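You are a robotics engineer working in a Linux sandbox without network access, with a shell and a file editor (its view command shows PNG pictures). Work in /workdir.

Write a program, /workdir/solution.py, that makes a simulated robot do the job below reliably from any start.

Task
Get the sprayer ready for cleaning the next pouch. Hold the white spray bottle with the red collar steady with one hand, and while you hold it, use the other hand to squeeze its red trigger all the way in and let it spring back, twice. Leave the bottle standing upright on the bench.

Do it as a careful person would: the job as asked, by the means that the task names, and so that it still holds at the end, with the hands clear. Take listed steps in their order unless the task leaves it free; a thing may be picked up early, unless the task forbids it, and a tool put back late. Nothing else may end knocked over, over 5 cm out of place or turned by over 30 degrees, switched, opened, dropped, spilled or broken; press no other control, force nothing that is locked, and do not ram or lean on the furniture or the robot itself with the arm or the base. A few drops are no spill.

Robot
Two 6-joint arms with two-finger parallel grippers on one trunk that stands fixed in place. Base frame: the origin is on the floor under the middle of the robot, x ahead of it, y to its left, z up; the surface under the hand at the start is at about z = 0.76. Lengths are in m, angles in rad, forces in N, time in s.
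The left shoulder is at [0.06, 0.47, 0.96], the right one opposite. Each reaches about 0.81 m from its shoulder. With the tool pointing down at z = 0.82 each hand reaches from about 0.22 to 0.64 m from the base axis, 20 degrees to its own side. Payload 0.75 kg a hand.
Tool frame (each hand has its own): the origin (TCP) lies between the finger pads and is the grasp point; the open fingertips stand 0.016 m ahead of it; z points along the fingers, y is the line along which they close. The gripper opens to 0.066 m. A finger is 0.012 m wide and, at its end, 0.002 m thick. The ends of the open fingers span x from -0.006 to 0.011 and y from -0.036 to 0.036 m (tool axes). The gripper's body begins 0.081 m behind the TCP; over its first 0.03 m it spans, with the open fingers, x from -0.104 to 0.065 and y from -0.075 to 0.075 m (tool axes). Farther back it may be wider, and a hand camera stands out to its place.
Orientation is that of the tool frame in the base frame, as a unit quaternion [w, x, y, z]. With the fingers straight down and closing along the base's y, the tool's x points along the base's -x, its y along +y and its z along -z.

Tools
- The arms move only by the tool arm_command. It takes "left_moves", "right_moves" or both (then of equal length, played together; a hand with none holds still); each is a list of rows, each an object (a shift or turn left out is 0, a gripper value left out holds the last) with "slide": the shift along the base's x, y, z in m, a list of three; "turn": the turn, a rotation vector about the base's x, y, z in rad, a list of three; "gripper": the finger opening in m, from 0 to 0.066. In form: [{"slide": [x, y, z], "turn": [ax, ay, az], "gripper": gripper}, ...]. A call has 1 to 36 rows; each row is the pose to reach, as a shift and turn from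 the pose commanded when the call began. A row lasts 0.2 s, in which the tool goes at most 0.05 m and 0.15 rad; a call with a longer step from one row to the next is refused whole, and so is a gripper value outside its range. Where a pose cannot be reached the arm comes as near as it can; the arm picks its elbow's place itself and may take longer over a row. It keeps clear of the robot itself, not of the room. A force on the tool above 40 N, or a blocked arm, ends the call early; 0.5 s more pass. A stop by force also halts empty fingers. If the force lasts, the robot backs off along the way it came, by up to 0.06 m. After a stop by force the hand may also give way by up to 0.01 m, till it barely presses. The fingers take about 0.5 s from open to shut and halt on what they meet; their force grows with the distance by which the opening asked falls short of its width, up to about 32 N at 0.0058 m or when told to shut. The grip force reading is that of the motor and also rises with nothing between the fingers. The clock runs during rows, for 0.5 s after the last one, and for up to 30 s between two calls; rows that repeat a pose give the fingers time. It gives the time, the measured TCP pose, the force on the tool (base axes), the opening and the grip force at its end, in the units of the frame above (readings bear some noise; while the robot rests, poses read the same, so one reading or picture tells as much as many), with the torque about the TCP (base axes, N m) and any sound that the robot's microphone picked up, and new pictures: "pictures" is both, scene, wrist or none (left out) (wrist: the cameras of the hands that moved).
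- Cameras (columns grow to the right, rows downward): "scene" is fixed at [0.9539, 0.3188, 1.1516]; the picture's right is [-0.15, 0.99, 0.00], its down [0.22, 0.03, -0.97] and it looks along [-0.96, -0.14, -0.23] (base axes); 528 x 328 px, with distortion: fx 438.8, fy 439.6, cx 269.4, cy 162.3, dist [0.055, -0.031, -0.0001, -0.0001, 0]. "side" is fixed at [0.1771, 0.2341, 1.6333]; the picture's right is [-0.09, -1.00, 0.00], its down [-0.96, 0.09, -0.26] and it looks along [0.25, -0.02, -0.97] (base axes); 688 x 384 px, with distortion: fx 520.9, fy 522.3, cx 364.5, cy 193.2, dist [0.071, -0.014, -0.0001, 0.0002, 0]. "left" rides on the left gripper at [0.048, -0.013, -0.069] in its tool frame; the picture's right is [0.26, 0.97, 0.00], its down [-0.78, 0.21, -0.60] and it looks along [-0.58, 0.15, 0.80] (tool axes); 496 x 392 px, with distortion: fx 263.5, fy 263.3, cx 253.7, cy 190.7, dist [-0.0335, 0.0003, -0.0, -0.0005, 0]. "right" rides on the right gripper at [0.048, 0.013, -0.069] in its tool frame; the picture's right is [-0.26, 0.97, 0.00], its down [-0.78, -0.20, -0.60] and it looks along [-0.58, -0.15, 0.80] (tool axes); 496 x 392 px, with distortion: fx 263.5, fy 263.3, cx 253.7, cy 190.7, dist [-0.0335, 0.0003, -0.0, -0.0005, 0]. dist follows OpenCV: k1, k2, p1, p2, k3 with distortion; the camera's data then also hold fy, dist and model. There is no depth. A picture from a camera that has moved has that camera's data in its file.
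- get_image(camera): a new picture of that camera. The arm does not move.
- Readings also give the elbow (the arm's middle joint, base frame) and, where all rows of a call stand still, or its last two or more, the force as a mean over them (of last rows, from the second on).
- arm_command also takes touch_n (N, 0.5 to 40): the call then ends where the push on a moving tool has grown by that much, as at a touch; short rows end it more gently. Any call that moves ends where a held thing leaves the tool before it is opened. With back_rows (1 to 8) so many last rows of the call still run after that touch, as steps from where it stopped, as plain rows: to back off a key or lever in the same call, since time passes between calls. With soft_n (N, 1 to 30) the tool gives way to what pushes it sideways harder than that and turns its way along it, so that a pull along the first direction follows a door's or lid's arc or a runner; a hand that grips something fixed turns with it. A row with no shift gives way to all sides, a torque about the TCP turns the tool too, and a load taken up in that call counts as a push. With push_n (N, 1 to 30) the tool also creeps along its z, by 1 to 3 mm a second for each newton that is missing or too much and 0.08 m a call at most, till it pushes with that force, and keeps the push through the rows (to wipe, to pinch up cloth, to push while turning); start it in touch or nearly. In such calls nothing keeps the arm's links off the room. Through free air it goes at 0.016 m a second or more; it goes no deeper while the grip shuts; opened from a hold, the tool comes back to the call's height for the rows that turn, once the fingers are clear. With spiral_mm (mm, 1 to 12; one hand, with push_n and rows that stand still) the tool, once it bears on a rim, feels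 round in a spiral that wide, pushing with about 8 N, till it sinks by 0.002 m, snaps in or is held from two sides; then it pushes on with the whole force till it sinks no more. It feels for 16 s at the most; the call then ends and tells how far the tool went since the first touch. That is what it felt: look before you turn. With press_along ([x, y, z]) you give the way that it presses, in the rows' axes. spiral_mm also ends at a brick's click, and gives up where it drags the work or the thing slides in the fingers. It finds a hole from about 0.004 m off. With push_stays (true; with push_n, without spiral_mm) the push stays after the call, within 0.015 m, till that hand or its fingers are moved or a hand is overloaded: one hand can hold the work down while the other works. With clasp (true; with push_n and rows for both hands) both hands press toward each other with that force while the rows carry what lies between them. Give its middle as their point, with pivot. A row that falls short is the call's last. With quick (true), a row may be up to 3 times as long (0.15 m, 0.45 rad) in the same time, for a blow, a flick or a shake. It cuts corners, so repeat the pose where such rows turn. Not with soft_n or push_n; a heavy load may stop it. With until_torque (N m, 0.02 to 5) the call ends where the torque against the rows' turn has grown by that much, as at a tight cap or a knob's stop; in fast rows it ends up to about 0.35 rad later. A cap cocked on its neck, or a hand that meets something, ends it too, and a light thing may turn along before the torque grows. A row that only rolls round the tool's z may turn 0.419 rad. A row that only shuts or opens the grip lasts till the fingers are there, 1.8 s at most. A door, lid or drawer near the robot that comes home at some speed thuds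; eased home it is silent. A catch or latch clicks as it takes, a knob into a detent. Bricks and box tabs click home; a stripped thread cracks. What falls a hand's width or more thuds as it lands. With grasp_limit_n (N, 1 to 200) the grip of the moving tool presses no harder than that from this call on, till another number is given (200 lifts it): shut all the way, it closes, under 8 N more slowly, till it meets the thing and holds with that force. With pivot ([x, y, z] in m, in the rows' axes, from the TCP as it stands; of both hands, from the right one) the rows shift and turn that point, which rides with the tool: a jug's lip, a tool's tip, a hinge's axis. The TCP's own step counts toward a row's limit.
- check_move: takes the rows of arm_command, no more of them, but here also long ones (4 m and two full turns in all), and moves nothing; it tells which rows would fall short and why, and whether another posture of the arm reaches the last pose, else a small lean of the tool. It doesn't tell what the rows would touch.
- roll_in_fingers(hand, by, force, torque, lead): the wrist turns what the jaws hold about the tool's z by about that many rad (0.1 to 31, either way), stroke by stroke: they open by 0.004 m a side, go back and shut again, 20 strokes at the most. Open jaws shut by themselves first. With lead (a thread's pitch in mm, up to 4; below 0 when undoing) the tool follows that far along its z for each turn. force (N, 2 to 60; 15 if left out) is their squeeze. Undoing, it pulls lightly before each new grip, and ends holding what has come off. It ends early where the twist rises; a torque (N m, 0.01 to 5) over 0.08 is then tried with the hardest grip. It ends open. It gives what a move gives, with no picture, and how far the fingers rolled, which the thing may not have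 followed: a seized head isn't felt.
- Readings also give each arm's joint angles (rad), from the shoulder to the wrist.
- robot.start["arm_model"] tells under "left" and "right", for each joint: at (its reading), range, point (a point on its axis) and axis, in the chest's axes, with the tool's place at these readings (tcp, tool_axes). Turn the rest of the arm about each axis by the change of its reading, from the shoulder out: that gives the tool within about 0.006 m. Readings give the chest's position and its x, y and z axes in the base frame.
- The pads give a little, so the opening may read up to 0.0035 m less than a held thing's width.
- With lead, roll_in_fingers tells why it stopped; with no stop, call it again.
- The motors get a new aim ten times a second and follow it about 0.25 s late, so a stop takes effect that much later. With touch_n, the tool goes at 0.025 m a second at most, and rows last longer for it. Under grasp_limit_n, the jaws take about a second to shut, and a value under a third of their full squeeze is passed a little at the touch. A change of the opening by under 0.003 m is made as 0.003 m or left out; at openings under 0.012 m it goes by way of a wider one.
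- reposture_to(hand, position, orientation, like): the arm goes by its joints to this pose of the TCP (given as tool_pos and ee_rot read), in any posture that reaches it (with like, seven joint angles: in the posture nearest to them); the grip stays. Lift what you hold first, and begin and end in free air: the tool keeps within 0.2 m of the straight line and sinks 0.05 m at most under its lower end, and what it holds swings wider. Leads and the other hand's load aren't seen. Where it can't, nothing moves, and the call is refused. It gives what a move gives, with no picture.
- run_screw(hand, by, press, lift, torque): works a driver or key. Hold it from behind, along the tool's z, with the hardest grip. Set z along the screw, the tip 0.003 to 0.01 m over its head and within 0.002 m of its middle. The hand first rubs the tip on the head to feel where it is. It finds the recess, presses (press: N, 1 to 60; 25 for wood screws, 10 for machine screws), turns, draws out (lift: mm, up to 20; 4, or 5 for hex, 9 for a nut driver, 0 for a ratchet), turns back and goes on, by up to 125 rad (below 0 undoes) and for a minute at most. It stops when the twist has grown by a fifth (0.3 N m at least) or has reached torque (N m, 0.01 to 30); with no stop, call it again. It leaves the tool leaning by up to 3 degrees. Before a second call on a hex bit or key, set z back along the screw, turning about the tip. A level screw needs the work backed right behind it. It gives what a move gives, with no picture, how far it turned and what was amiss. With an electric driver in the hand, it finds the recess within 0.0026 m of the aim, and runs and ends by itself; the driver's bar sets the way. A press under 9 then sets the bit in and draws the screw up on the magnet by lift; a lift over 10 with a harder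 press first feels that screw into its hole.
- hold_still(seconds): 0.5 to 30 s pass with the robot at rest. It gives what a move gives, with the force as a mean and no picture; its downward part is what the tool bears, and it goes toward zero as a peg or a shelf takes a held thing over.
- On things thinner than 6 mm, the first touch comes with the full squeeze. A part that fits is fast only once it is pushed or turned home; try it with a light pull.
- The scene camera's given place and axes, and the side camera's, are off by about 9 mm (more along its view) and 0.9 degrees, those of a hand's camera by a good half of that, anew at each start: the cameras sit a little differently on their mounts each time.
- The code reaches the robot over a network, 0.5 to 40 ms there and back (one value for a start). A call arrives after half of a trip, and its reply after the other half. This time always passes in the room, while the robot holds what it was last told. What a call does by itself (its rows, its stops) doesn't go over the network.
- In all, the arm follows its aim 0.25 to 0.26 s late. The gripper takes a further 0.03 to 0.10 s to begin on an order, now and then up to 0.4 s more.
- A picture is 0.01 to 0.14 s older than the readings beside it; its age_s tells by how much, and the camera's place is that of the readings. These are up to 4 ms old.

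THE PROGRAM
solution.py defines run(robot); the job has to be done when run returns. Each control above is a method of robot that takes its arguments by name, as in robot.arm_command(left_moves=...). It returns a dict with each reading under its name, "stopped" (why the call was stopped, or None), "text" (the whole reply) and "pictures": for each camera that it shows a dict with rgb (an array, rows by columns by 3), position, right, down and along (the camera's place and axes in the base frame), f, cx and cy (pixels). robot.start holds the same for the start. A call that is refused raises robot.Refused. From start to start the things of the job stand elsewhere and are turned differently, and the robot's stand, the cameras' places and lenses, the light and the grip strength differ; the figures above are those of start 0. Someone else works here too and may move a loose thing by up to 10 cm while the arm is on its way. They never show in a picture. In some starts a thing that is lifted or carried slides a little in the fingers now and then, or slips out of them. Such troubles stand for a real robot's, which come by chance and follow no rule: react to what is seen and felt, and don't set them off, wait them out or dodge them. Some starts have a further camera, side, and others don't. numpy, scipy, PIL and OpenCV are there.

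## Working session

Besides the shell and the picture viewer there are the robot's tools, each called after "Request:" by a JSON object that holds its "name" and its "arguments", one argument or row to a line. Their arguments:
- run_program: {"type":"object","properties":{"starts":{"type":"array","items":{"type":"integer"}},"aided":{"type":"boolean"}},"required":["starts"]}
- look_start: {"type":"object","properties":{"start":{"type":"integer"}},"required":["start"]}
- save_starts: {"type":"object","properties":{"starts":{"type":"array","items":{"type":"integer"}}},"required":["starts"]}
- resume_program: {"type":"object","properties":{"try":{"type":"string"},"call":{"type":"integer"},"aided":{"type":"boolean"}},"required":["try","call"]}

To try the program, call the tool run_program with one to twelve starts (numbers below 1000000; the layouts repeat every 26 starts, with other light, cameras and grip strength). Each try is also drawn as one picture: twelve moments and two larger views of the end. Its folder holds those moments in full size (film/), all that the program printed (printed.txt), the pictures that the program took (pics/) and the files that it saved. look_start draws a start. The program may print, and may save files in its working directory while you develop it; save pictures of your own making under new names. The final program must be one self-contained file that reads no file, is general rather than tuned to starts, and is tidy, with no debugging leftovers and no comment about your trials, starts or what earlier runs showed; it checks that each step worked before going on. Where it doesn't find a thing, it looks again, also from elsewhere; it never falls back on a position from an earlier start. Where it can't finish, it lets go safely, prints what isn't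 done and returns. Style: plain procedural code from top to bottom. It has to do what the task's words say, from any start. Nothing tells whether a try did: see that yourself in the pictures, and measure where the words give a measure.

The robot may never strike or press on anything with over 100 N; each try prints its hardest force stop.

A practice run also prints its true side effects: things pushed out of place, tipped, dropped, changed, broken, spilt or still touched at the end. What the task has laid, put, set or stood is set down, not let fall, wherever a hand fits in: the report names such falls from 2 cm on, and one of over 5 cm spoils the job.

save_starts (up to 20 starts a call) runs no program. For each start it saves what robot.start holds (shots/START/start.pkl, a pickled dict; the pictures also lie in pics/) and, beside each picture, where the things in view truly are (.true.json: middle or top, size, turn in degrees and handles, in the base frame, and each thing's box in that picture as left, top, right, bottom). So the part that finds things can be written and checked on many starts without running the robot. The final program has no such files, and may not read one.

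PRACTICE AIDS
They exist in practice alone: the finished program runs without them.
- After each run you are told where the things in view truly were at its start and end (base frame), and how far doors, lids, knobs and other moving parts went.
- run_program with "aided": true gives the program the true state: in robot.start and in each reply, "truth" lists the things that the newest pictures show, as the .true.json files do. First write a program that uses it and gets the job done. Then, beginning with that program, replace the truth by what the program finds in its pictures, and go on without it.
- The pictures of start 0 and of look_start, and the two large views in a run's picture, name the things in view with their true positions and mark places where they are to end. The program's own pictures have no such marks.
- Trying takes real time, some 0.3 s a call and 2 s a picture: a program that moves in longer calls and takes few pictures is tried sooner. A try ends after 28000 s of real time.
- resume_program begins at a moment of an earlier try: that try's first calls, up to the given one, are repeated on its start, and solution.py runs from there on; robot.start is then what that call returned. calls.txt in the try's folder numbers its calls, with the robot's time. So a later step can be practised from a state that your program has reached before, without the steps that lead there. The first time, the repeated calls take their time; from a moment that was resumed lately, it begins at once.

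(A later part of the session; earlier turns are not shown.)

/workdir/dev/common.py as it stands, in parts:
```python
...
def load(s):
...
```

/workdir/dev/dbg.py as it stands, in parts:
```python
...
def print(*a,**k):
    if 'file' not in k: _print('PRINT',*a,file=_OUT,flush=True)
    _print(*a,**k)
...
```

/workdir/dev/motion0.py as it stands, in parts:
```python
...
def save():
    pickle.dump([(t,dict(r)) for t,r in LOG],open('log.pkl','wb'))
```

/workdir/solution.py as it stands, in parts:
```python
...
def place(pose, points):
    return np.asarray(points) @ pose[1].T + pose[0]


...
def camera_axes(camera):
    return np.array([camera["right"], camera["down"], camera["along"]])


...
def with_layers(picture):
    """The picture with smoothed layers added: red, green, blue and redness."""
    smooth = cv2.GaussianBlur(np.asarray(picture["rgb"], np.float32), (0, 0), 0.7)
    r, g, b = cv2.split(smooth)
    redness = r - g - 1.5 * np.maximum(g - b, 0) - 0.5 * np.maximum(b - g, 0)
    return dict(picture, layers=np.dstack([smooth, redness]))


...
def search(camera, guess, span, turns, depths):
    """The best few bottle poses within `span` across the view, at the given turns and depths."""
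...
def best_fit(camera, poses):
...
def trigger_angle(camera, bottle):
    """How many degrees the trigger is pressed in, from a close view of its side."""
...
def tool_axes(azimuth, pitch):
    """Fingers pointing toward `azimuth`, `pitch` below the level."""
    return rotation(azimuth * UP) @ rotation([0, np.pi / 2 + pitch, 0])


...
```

View /workdir/dev/sheet18a.png

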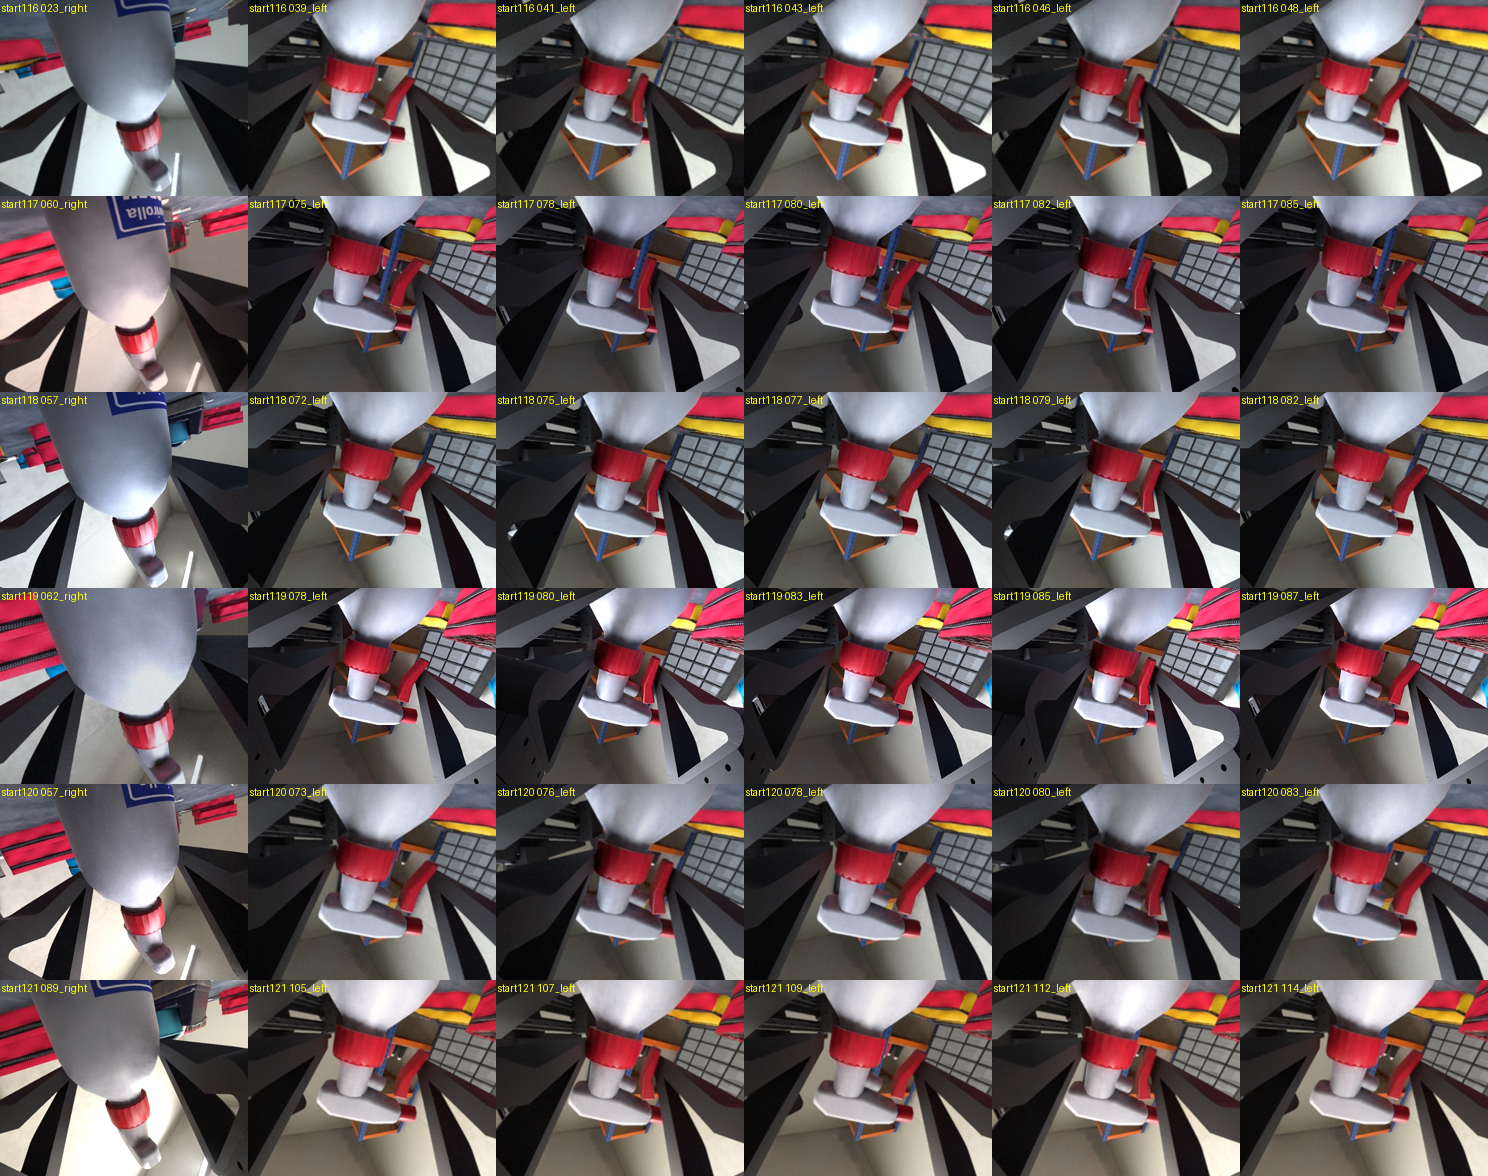

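View /workdir/dev/sheet18b.png

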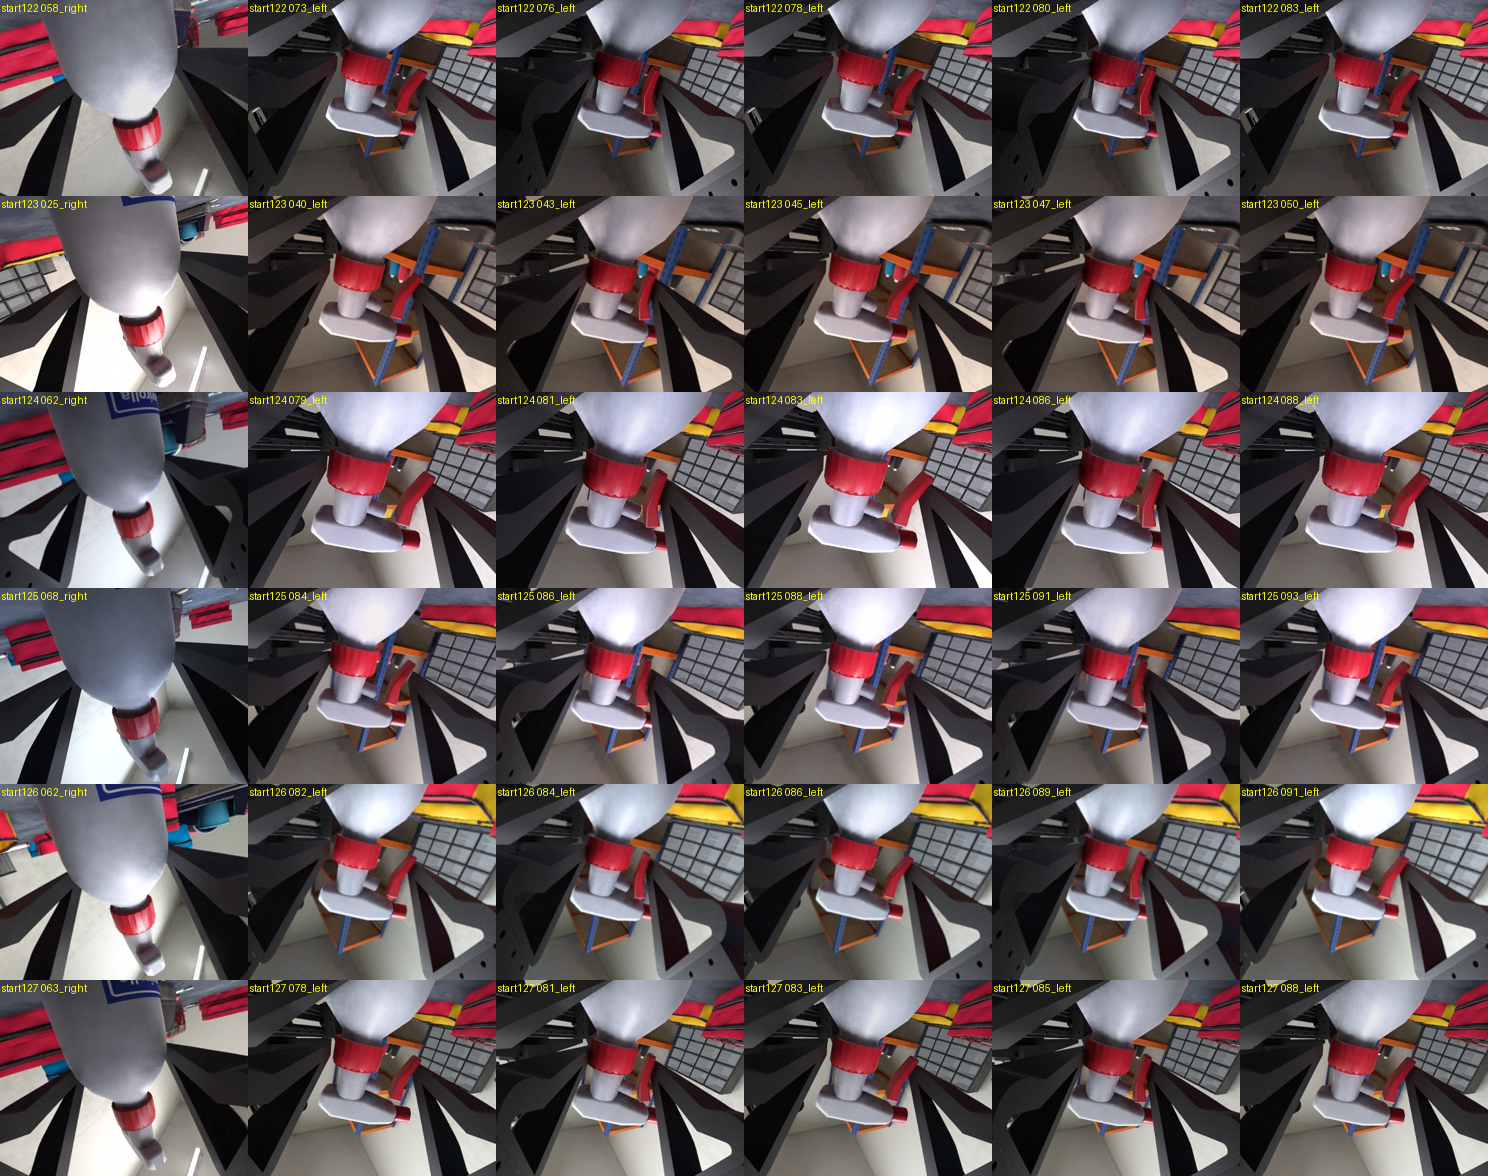

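```bash
cd /workdir && python3 - <<'EOF'
from PIL import Image, ImageDraw
import glob, os
d="runs/018_start120/pics/"
fs=["073","076","078","080","083"]
sheet=Image.new("RGB",(3*560,2*480))
for i,f in enumerate(fs):
    im=Image.open(d+f+"_left.png").convert("RGB").crop((120,80,400,320)).resize((560,480),Image.LANCZOS)
    ImageDraw.Draw(im).text((2,2),f,fill=(255,255,0))
    sheet.paste(im,((i%3)*560,(i//3)*480))
sheet.save("dev/s120.png")
for s in (117,121):
    print(s,[os.path.basename(f)[:-4] for f in sorted(glob.glob(f"runs/018_start{s}/pics/*.png"))])
EOF
sed -n 55,80p runs/018_start120/calls.txt; for f in 076 080; do cat runs/018_start120/pics/${f}_left.json; echo; done; ls dev
```

```text
117 ['000_left', '000_right', '000_scene', '000_side', '003_side', '006_left', '008_left', '010_left', '013_left', '015_left', '018_left', '021_left', '023_left', '025_left', '028_left', '040_side', '043_side', '046_right', '048_right', '051_right', '053_right', '055_right', '057_right', '060_right', '062_side', '063_scene', '066_left', '068_left', '071_left', '073_left', '075_left', '078_left', '080_left', '082_left', '085_left', '095_side', '097_left', '101_left', '103_left', '106_left', '108_left', '111_left', '114_left', '116_left', '125_side', '127_left', '130_left', '132_left', '134_left', '136_left', '140_left', '142_left', '144_left', '156_side', '158_left', '160_side']
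121 ['000_left', '000_right', '000_scene', '000_side', '003_side', '006_left', '008_left', '011_left', '013_left', '015_left', '019_left', '021_left', '024_left', '026_left', '036_side', '037_scene', '039_left', '042_left', '044_left', '046_left', '049_left', '052_left', '054_left', '057_left', '069_side', '071_side', '075_right', '077_right', '080_right', '082_right', '084_right', '087_right', '089_right', '092_side', '095_left', '098_left', '100_left', '102_left', '105_left', '107_left', '109_left', '112_left', '114_left', '124_side', '126_left', '129_left', '131_left', '133_left', '135_left', '139_left', '141_left', '143_left', '146_left', '157_side', '159_left', '161_side']
55 59.9 s get_image
56 61.6 s arm_command
57 61.6 s get_image
58 63.4 s arm_command
59 63.5 s get_image
60 65.0 s arm_command
61 65.1 s get_image
62 67.2 s arm_command
63 67.3 s get_image
64 69.0 s arm_command
65 69.1 s get_image
66 71.0 s arm_command
67 71.0 s get_image
68 72.8 s arm_command
69 72.8 s get_image
70 75.0 s arm_command
71 75.0 s get_image
72 77.3 s arm_command
73 79.3 s arm_command
74 82.2 s reposture_to
75 83.7 s arm_command
76 85.9 s arm_command
77 88.2 s arm_command
78 91.0 s reposture_to
79 91.0 s get_image
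80 92.2 s reposture_to
{"position": [0.2772, 0.1968, 0.875], "right": [0.8048, 0.5566, -0.206], "down": [-0.0916, 0.4595, 0.8835], "along": [0.5864, -0.6921, 0.4208], "f": 263.5, "cx": 253.7, "cy": 190.7, "fy": 263.3, "dist": [-0.0335, 0.0003, -0.0, -0.0005, 0], "model": "radial", "age_s": 0.099}
{"position": [0.2774, 0.1967, 0.8741], "right": [0.8052, 0.5557, -0.2069], "down": [-0.0899, 0.4594, 0.8837], "along": [0.5861, -0.693, 0.4199], "f": 263.5, "cx": 253.7, "cy": 190.7, "fy": 263.3, "dist": [-0.0335, 0.0003, -0.0, -0.0005, 0], "model": "radial", "age_s": 0.097}
above.pkl
brief.py
common.py
dbg.py
exp1.py
exp2.py
mk.sh
motion0.py
p1_vision.py
p2_arm.py
p3_task.py
qs.py
s120.png
shape.pkl
sheet.py
sheet17a.png
sheet17b.png
sheet18a.png
sheet18b.png
t1.py
t10.py
t11.py
t12.py
t13.py
t14.py
t15.py
t2.py
t3.py
t4.py
t5.py
t6.py
t7.py
t8.py
t9.py
views.py
vis0.py
```

View /workdir/dev/s120.png

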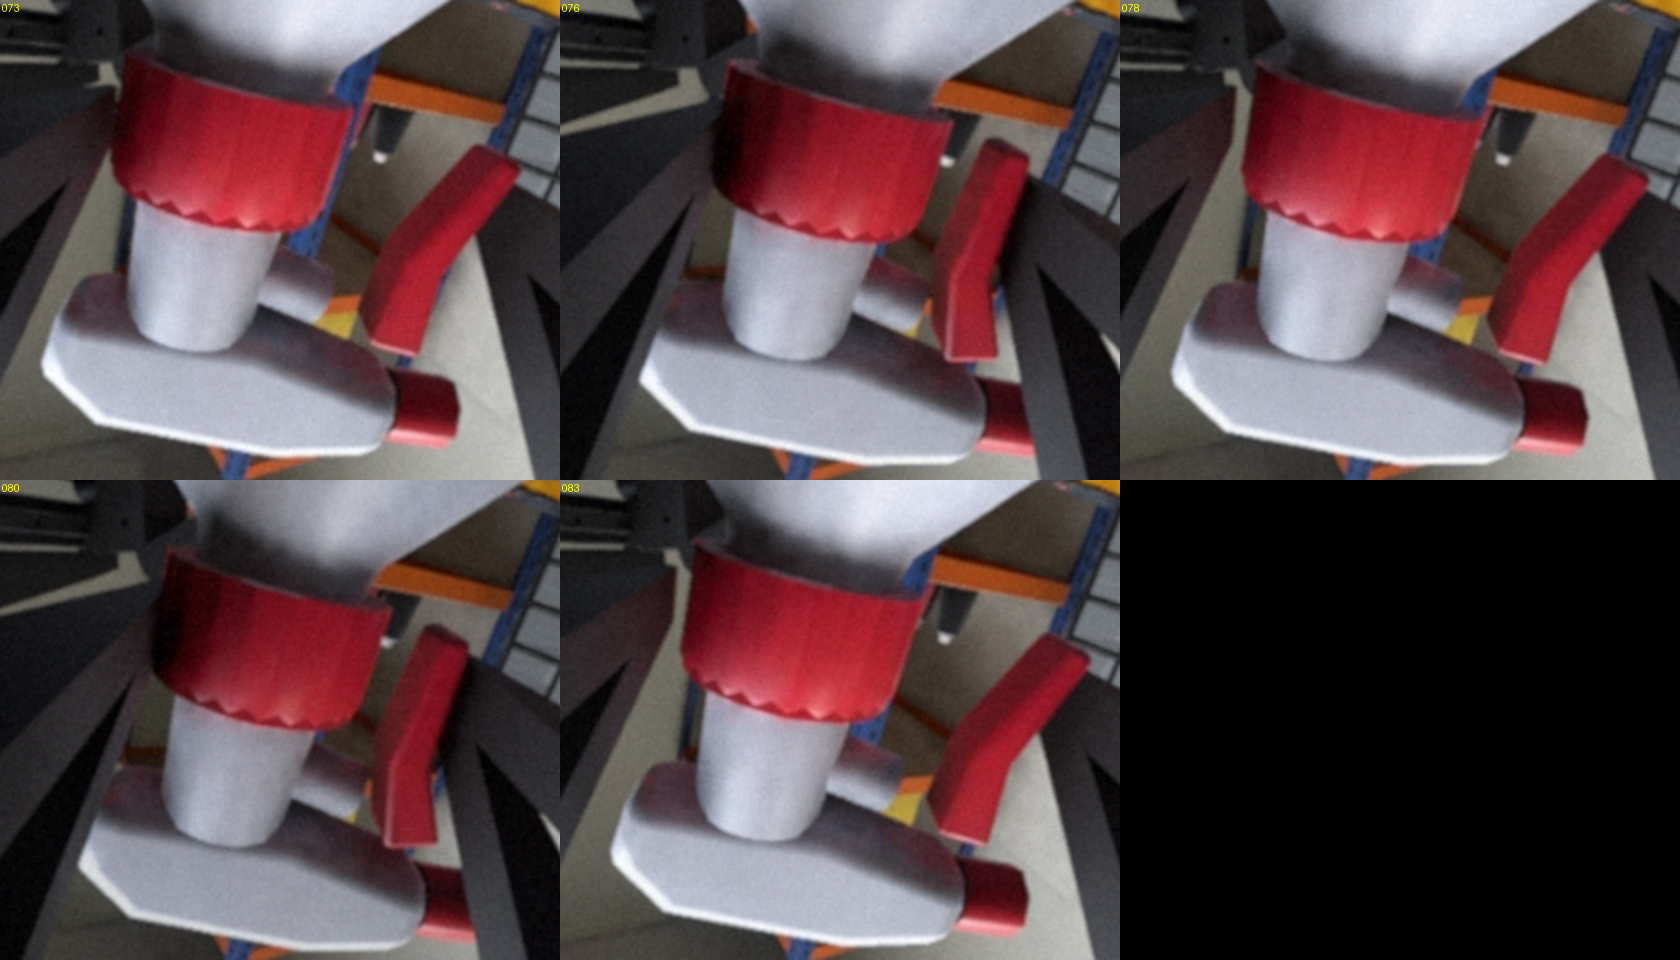

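```bash
cd /workdir && cat > dev/t16.py <<'EOF'
import sys, glob, json, os, numpy as np
from PIL import Image, ImageDraw
sys.path.insert(0,"/workdir")
sys.dont_write_bytecode=True
import solution as S
def cam(f):
    c=json.load(open(f))
    for k in ("position","right","down","along"): c[k]=np.array(c[k])
    c["rgb"]=np.array(Image.open(f[:-4]+"png").convert("RGB"))
    return S.with_layers(c)
MOUNT={"left":(np.array([0.048,-0.013,-0.069]),np.array([[0.26,0.97,0],[-0.78,0.21,-0.6],[-0.58,0.15,0.8]])),
       "right":(np.array([0.048,0.013,-0.069]),np.array([[-0.26,0.97,0],[-0.78,-0.2,-0.6],[-0.58,-0.15,0.8]]))}
def guess(c,hand,grasp):
    p,A=MOUNT[hand]
    R=S.Rotation.from_matrix(S.camera_axes(c).T@A).as_matrix()
    t=c["position"]-R@p
    B=R@grasp[1].T
    return t+R@S.FINGERTIPS-B@grasp[0],B
def fitit(c,g):
    return S.best_fit(c,[g]+S.search(c,g,0.05,[-0.15,0,0.15],np.geomspace(0.72,1.35,13)))
if sys.argv[1]=="trig":
  for d in sorted(glob.glob("runs/01[789]_*")):
    fs=[f for f in sorted(glob.glob(d+"/pics/*_left.json")) if json.load(open(f))["along"][2]>0.1][-5:]
    out=[];pose=None
    for f in fs:
        c=cam(f)
        pose,m=fitit(c,guess(c,"left",S.TRIGGER_GRASP)) if pose is None else S.best_fit(c,[pose])
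        pose,m=S.best_fit(c,[pose])
        out.append(f"{S.trigger_angle(c,pose):3d}({m:.2f})")
    print(os.path.basename(d),*out)
else:
  rows={"runs/018_start117":["108","111","114","116"],"runs/018_start121":["015","019","021","024","026"]}
  sheet=Image.new("RGB",(5*330,2*261))
  for r,(d,ns) in enumerate(rows.items()):
    first=None
    for k,n in enumerate(ns):
        f=f"{d}/pics/{n}_left.json"; c=cam(f)
        pose,m=fitit(c,guess(c,"left",(S.HEAD_TIPS,S.tool_axes(0,np.pi/2))))
        p2,m2=fitit(c,guess(c,"left",(S.HEAD_TIPS,S.tool_axes(np.pi,np.pi/2))))
        if m2>m: pose,m=p2,m2
        print(d,n,"cam z",c["position"][2],"collar below cam mm",round(1000*(c["position"]-S.place(pose,S.COLLAR))[2],1),round(m,2))
        im=Image.fromarray(c["rgb"]).resize((330,261)); ImageDraw.Draw(im).text((2,2),d[-3:]+" "+n,fill=(255,255,0))
        sheet.paste(im,(k*330,r*261))
  sheet.save("dev/slips.png")
EOF
export OPENBLAS_NUM_THREADS=1; python3 dev/t16.py trig; python3 dev/t16.py slip
```

```text
017_start104   0(0.74)  20(0.46)   0(0.75)  20(0.48)   0(0.75)
017_start105   0(0.65)  20(0.46)   0(0.66)  20(0.45)   0(0.68)
017_start106   0(0.79)  20(0.46)   0(0.79)  20(0.47)   0(0.80)
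017_start107   0(0.78)  20(0.47)   0(0.77)  20(0.47)   0(0.79)
017_start108   0(0.85)  20(0.50)   0(0.83)  20(0.49)   0(0.81)
017_start109   0(0.80)  20(0.45)   0(0.81)  20(0.47)   0(0.79)
017_start110   0(0.82)  20(0.47)   0(0.83)  20(0.47)   0(0.78)
017_start111   0(0.80)  20(0.51)   0(0.82)  20(0.51)   0(0.84)
017_start112   0(0.80)  20(0.46)   0(0.75)  20(0.47)   0(0.76)
017_start113   0(0.71)  20(0.45)   0(0.73)  20(0.46)   0(0.75)
017_start114   0(0.79)  20(0.53)   0(0.83)  20(0.49)   0(0.85)
017_start115   0(0.77)  20(0.49)   0(0.78)  20(0.50)   0(0.75)
018_start116   0(0.77)  20(0.47)   0(0.77)  20(0.48)   0(0.77)
018_start117   0(0.82)  20(0.46)   0(0.79)  20(0.46)   0(0.78)
018_start118   0(0.84)  20(0.50)   0(0.85)  20(0.50)   0(0.86)
018_start119   0(0.85)  20(0.49)   0(0.84)  20(0.50)   0(0.83)
018_start120   0(0.82)  20(0.45)   0(0.81)  20(0.47)   0(0.74)
018_start121   0(0.74)  20(0.48)   0(0.73)  20(0.47)   0(0.72)
018_start122   0(0.84)  20(0.49)   0(0.84)  20(0.47)   0(0.83)
018_start123   0(0.84)  20(0.49)   0(0.84)  20(0.49)   0(0.81)
018_start124   0(0.79)  20(0.45)   0(0.77)  20(0.49)   0(0.79)
018_start125   0(0.75)  20(0.49)   0(0.69)  20(0.49)   0(0.69)
018_start126   0(0.84)  20(0.46)   0(0.83)  20(0.48)   0(0.82)
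018_start127   0(0.80)  20(0.48)   0(0.79)  20(0.48)   0(0.80)
019_start128   0(0.78)  20(0.50)   0(0.76)  20(0.49)   0(0.75)
019_start129   0(0.85)  20(0.49)   0(0.86)  20(0.46)   0(0.84)
runs/018_start117 108 cam z 1.004 collar below cam mm 125.7 0.86
runs/018_start117 111 cam z 1.0169 collar below cam mm 124.2 0.79
runs/018_start117 114 cam z 1.0164 collar below cam mm 124.5 0.81
runs/018_start117 116 cam z 1.0206 collar below cam mm 141.0 0.81
runs/018_start121 015 cam z 1.0057 collar below cam mm 122.2 0.86
runs/018_start121 019 cam z 1.0177 collar below cam mm 121.5 0.83
runs/018_start121 021 cam z 1.0175 collar below cam mm 120.1 0.79
runs/018_start121 024 cam z 1.0159 collar below cam mm 118.6 0.7
runs/018_start121 026 cam z 1.0169 collar below cam mm 133.4 0.8
```

View /workdir/dev/slips.png

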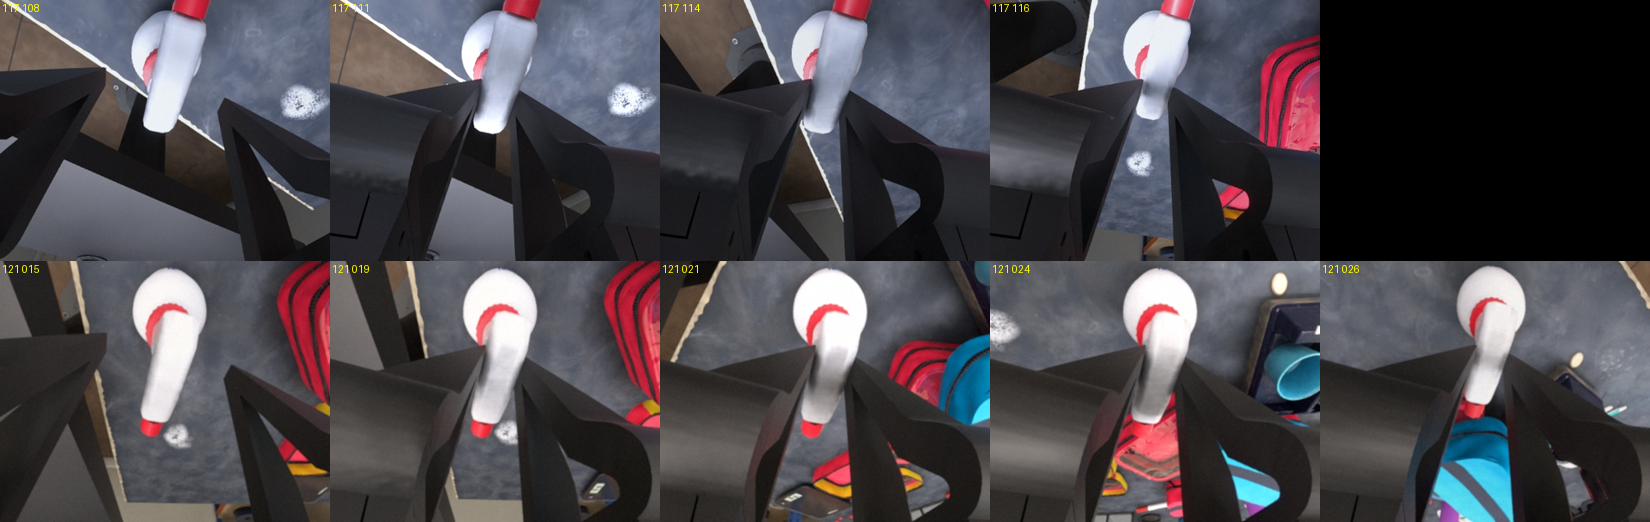

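```bash
cd /workdir && md5sum solution.py runs/01[789]_*/solution.py | awk '{print $1}' | sort | uniq -c; grep -nE "open\(|truth|pickle|imwrite|dbg" solution.py; wc -c runs/019_*/printed.txt; python3 - <<'EOF'
from PIL import Image, ImageDraw
import glob, os
ds=sorted(glob.glob("runs/01[789]_*"))
W,H=256,160
sheet=Image.new("RGB",(W*6,H*5))
for i,d in enumerate(ds):
    im=Image.open(d+"/film.png").convert("RGB")
    w,h=im.size
    im=im.crop((0,int(h*0.6),w//2,h)).resize((W,H))
    ImageDraw.Draw(im).text((2,2),d[-3:],fill=(255,255,0))
    sheet.paste(im,((i%6)*W,(i//6)*H))
sheet.save("dev/ends.png")
EOF
```

```text
     27 777ee9c6b7338d82c07876edf96bba38
0 runs/019_start128/printed.txt
0 runs/019_start129/printed.txt
0 total
```

View /workdir/dev/ends.png

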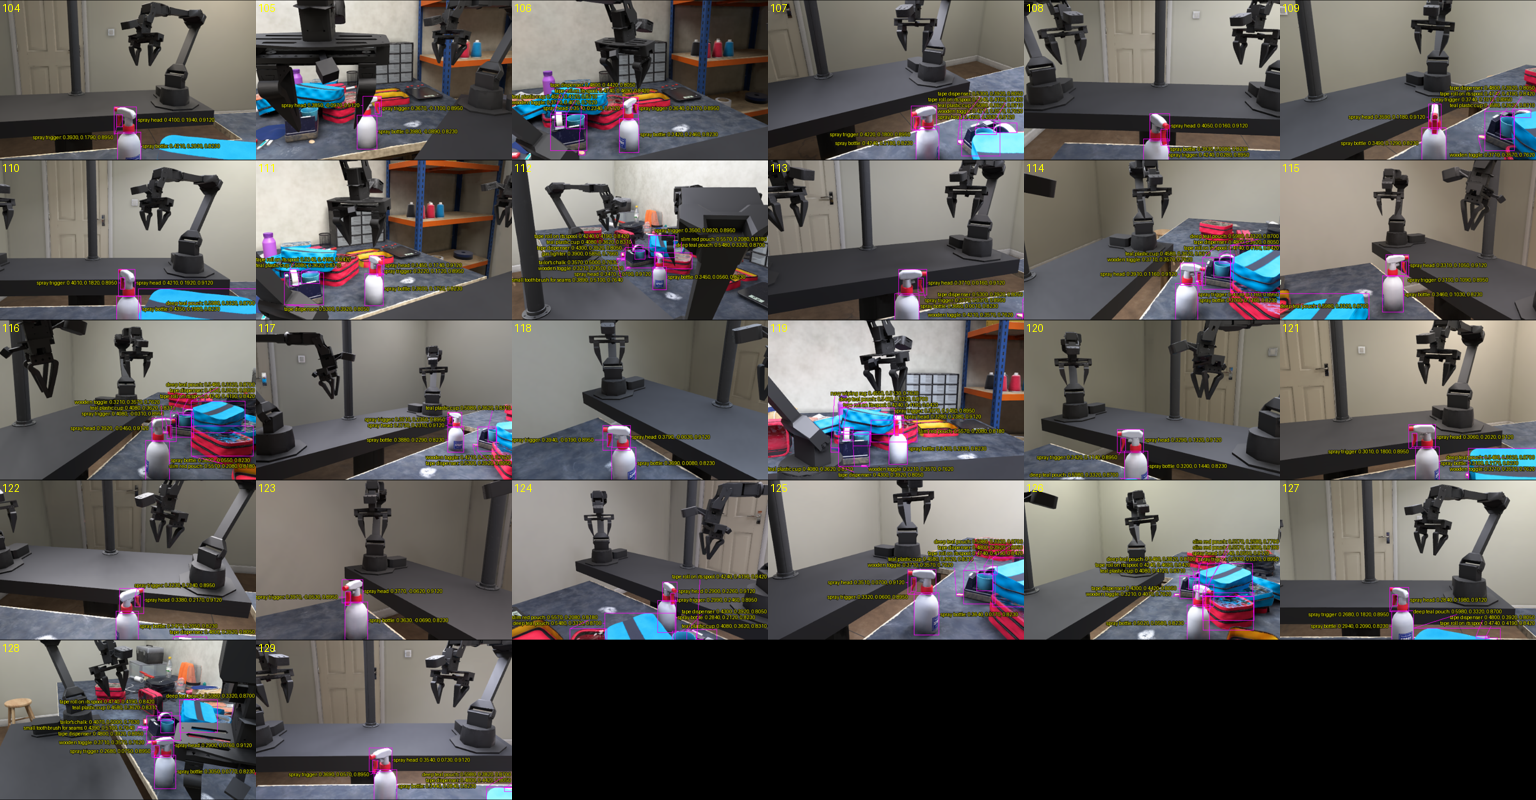

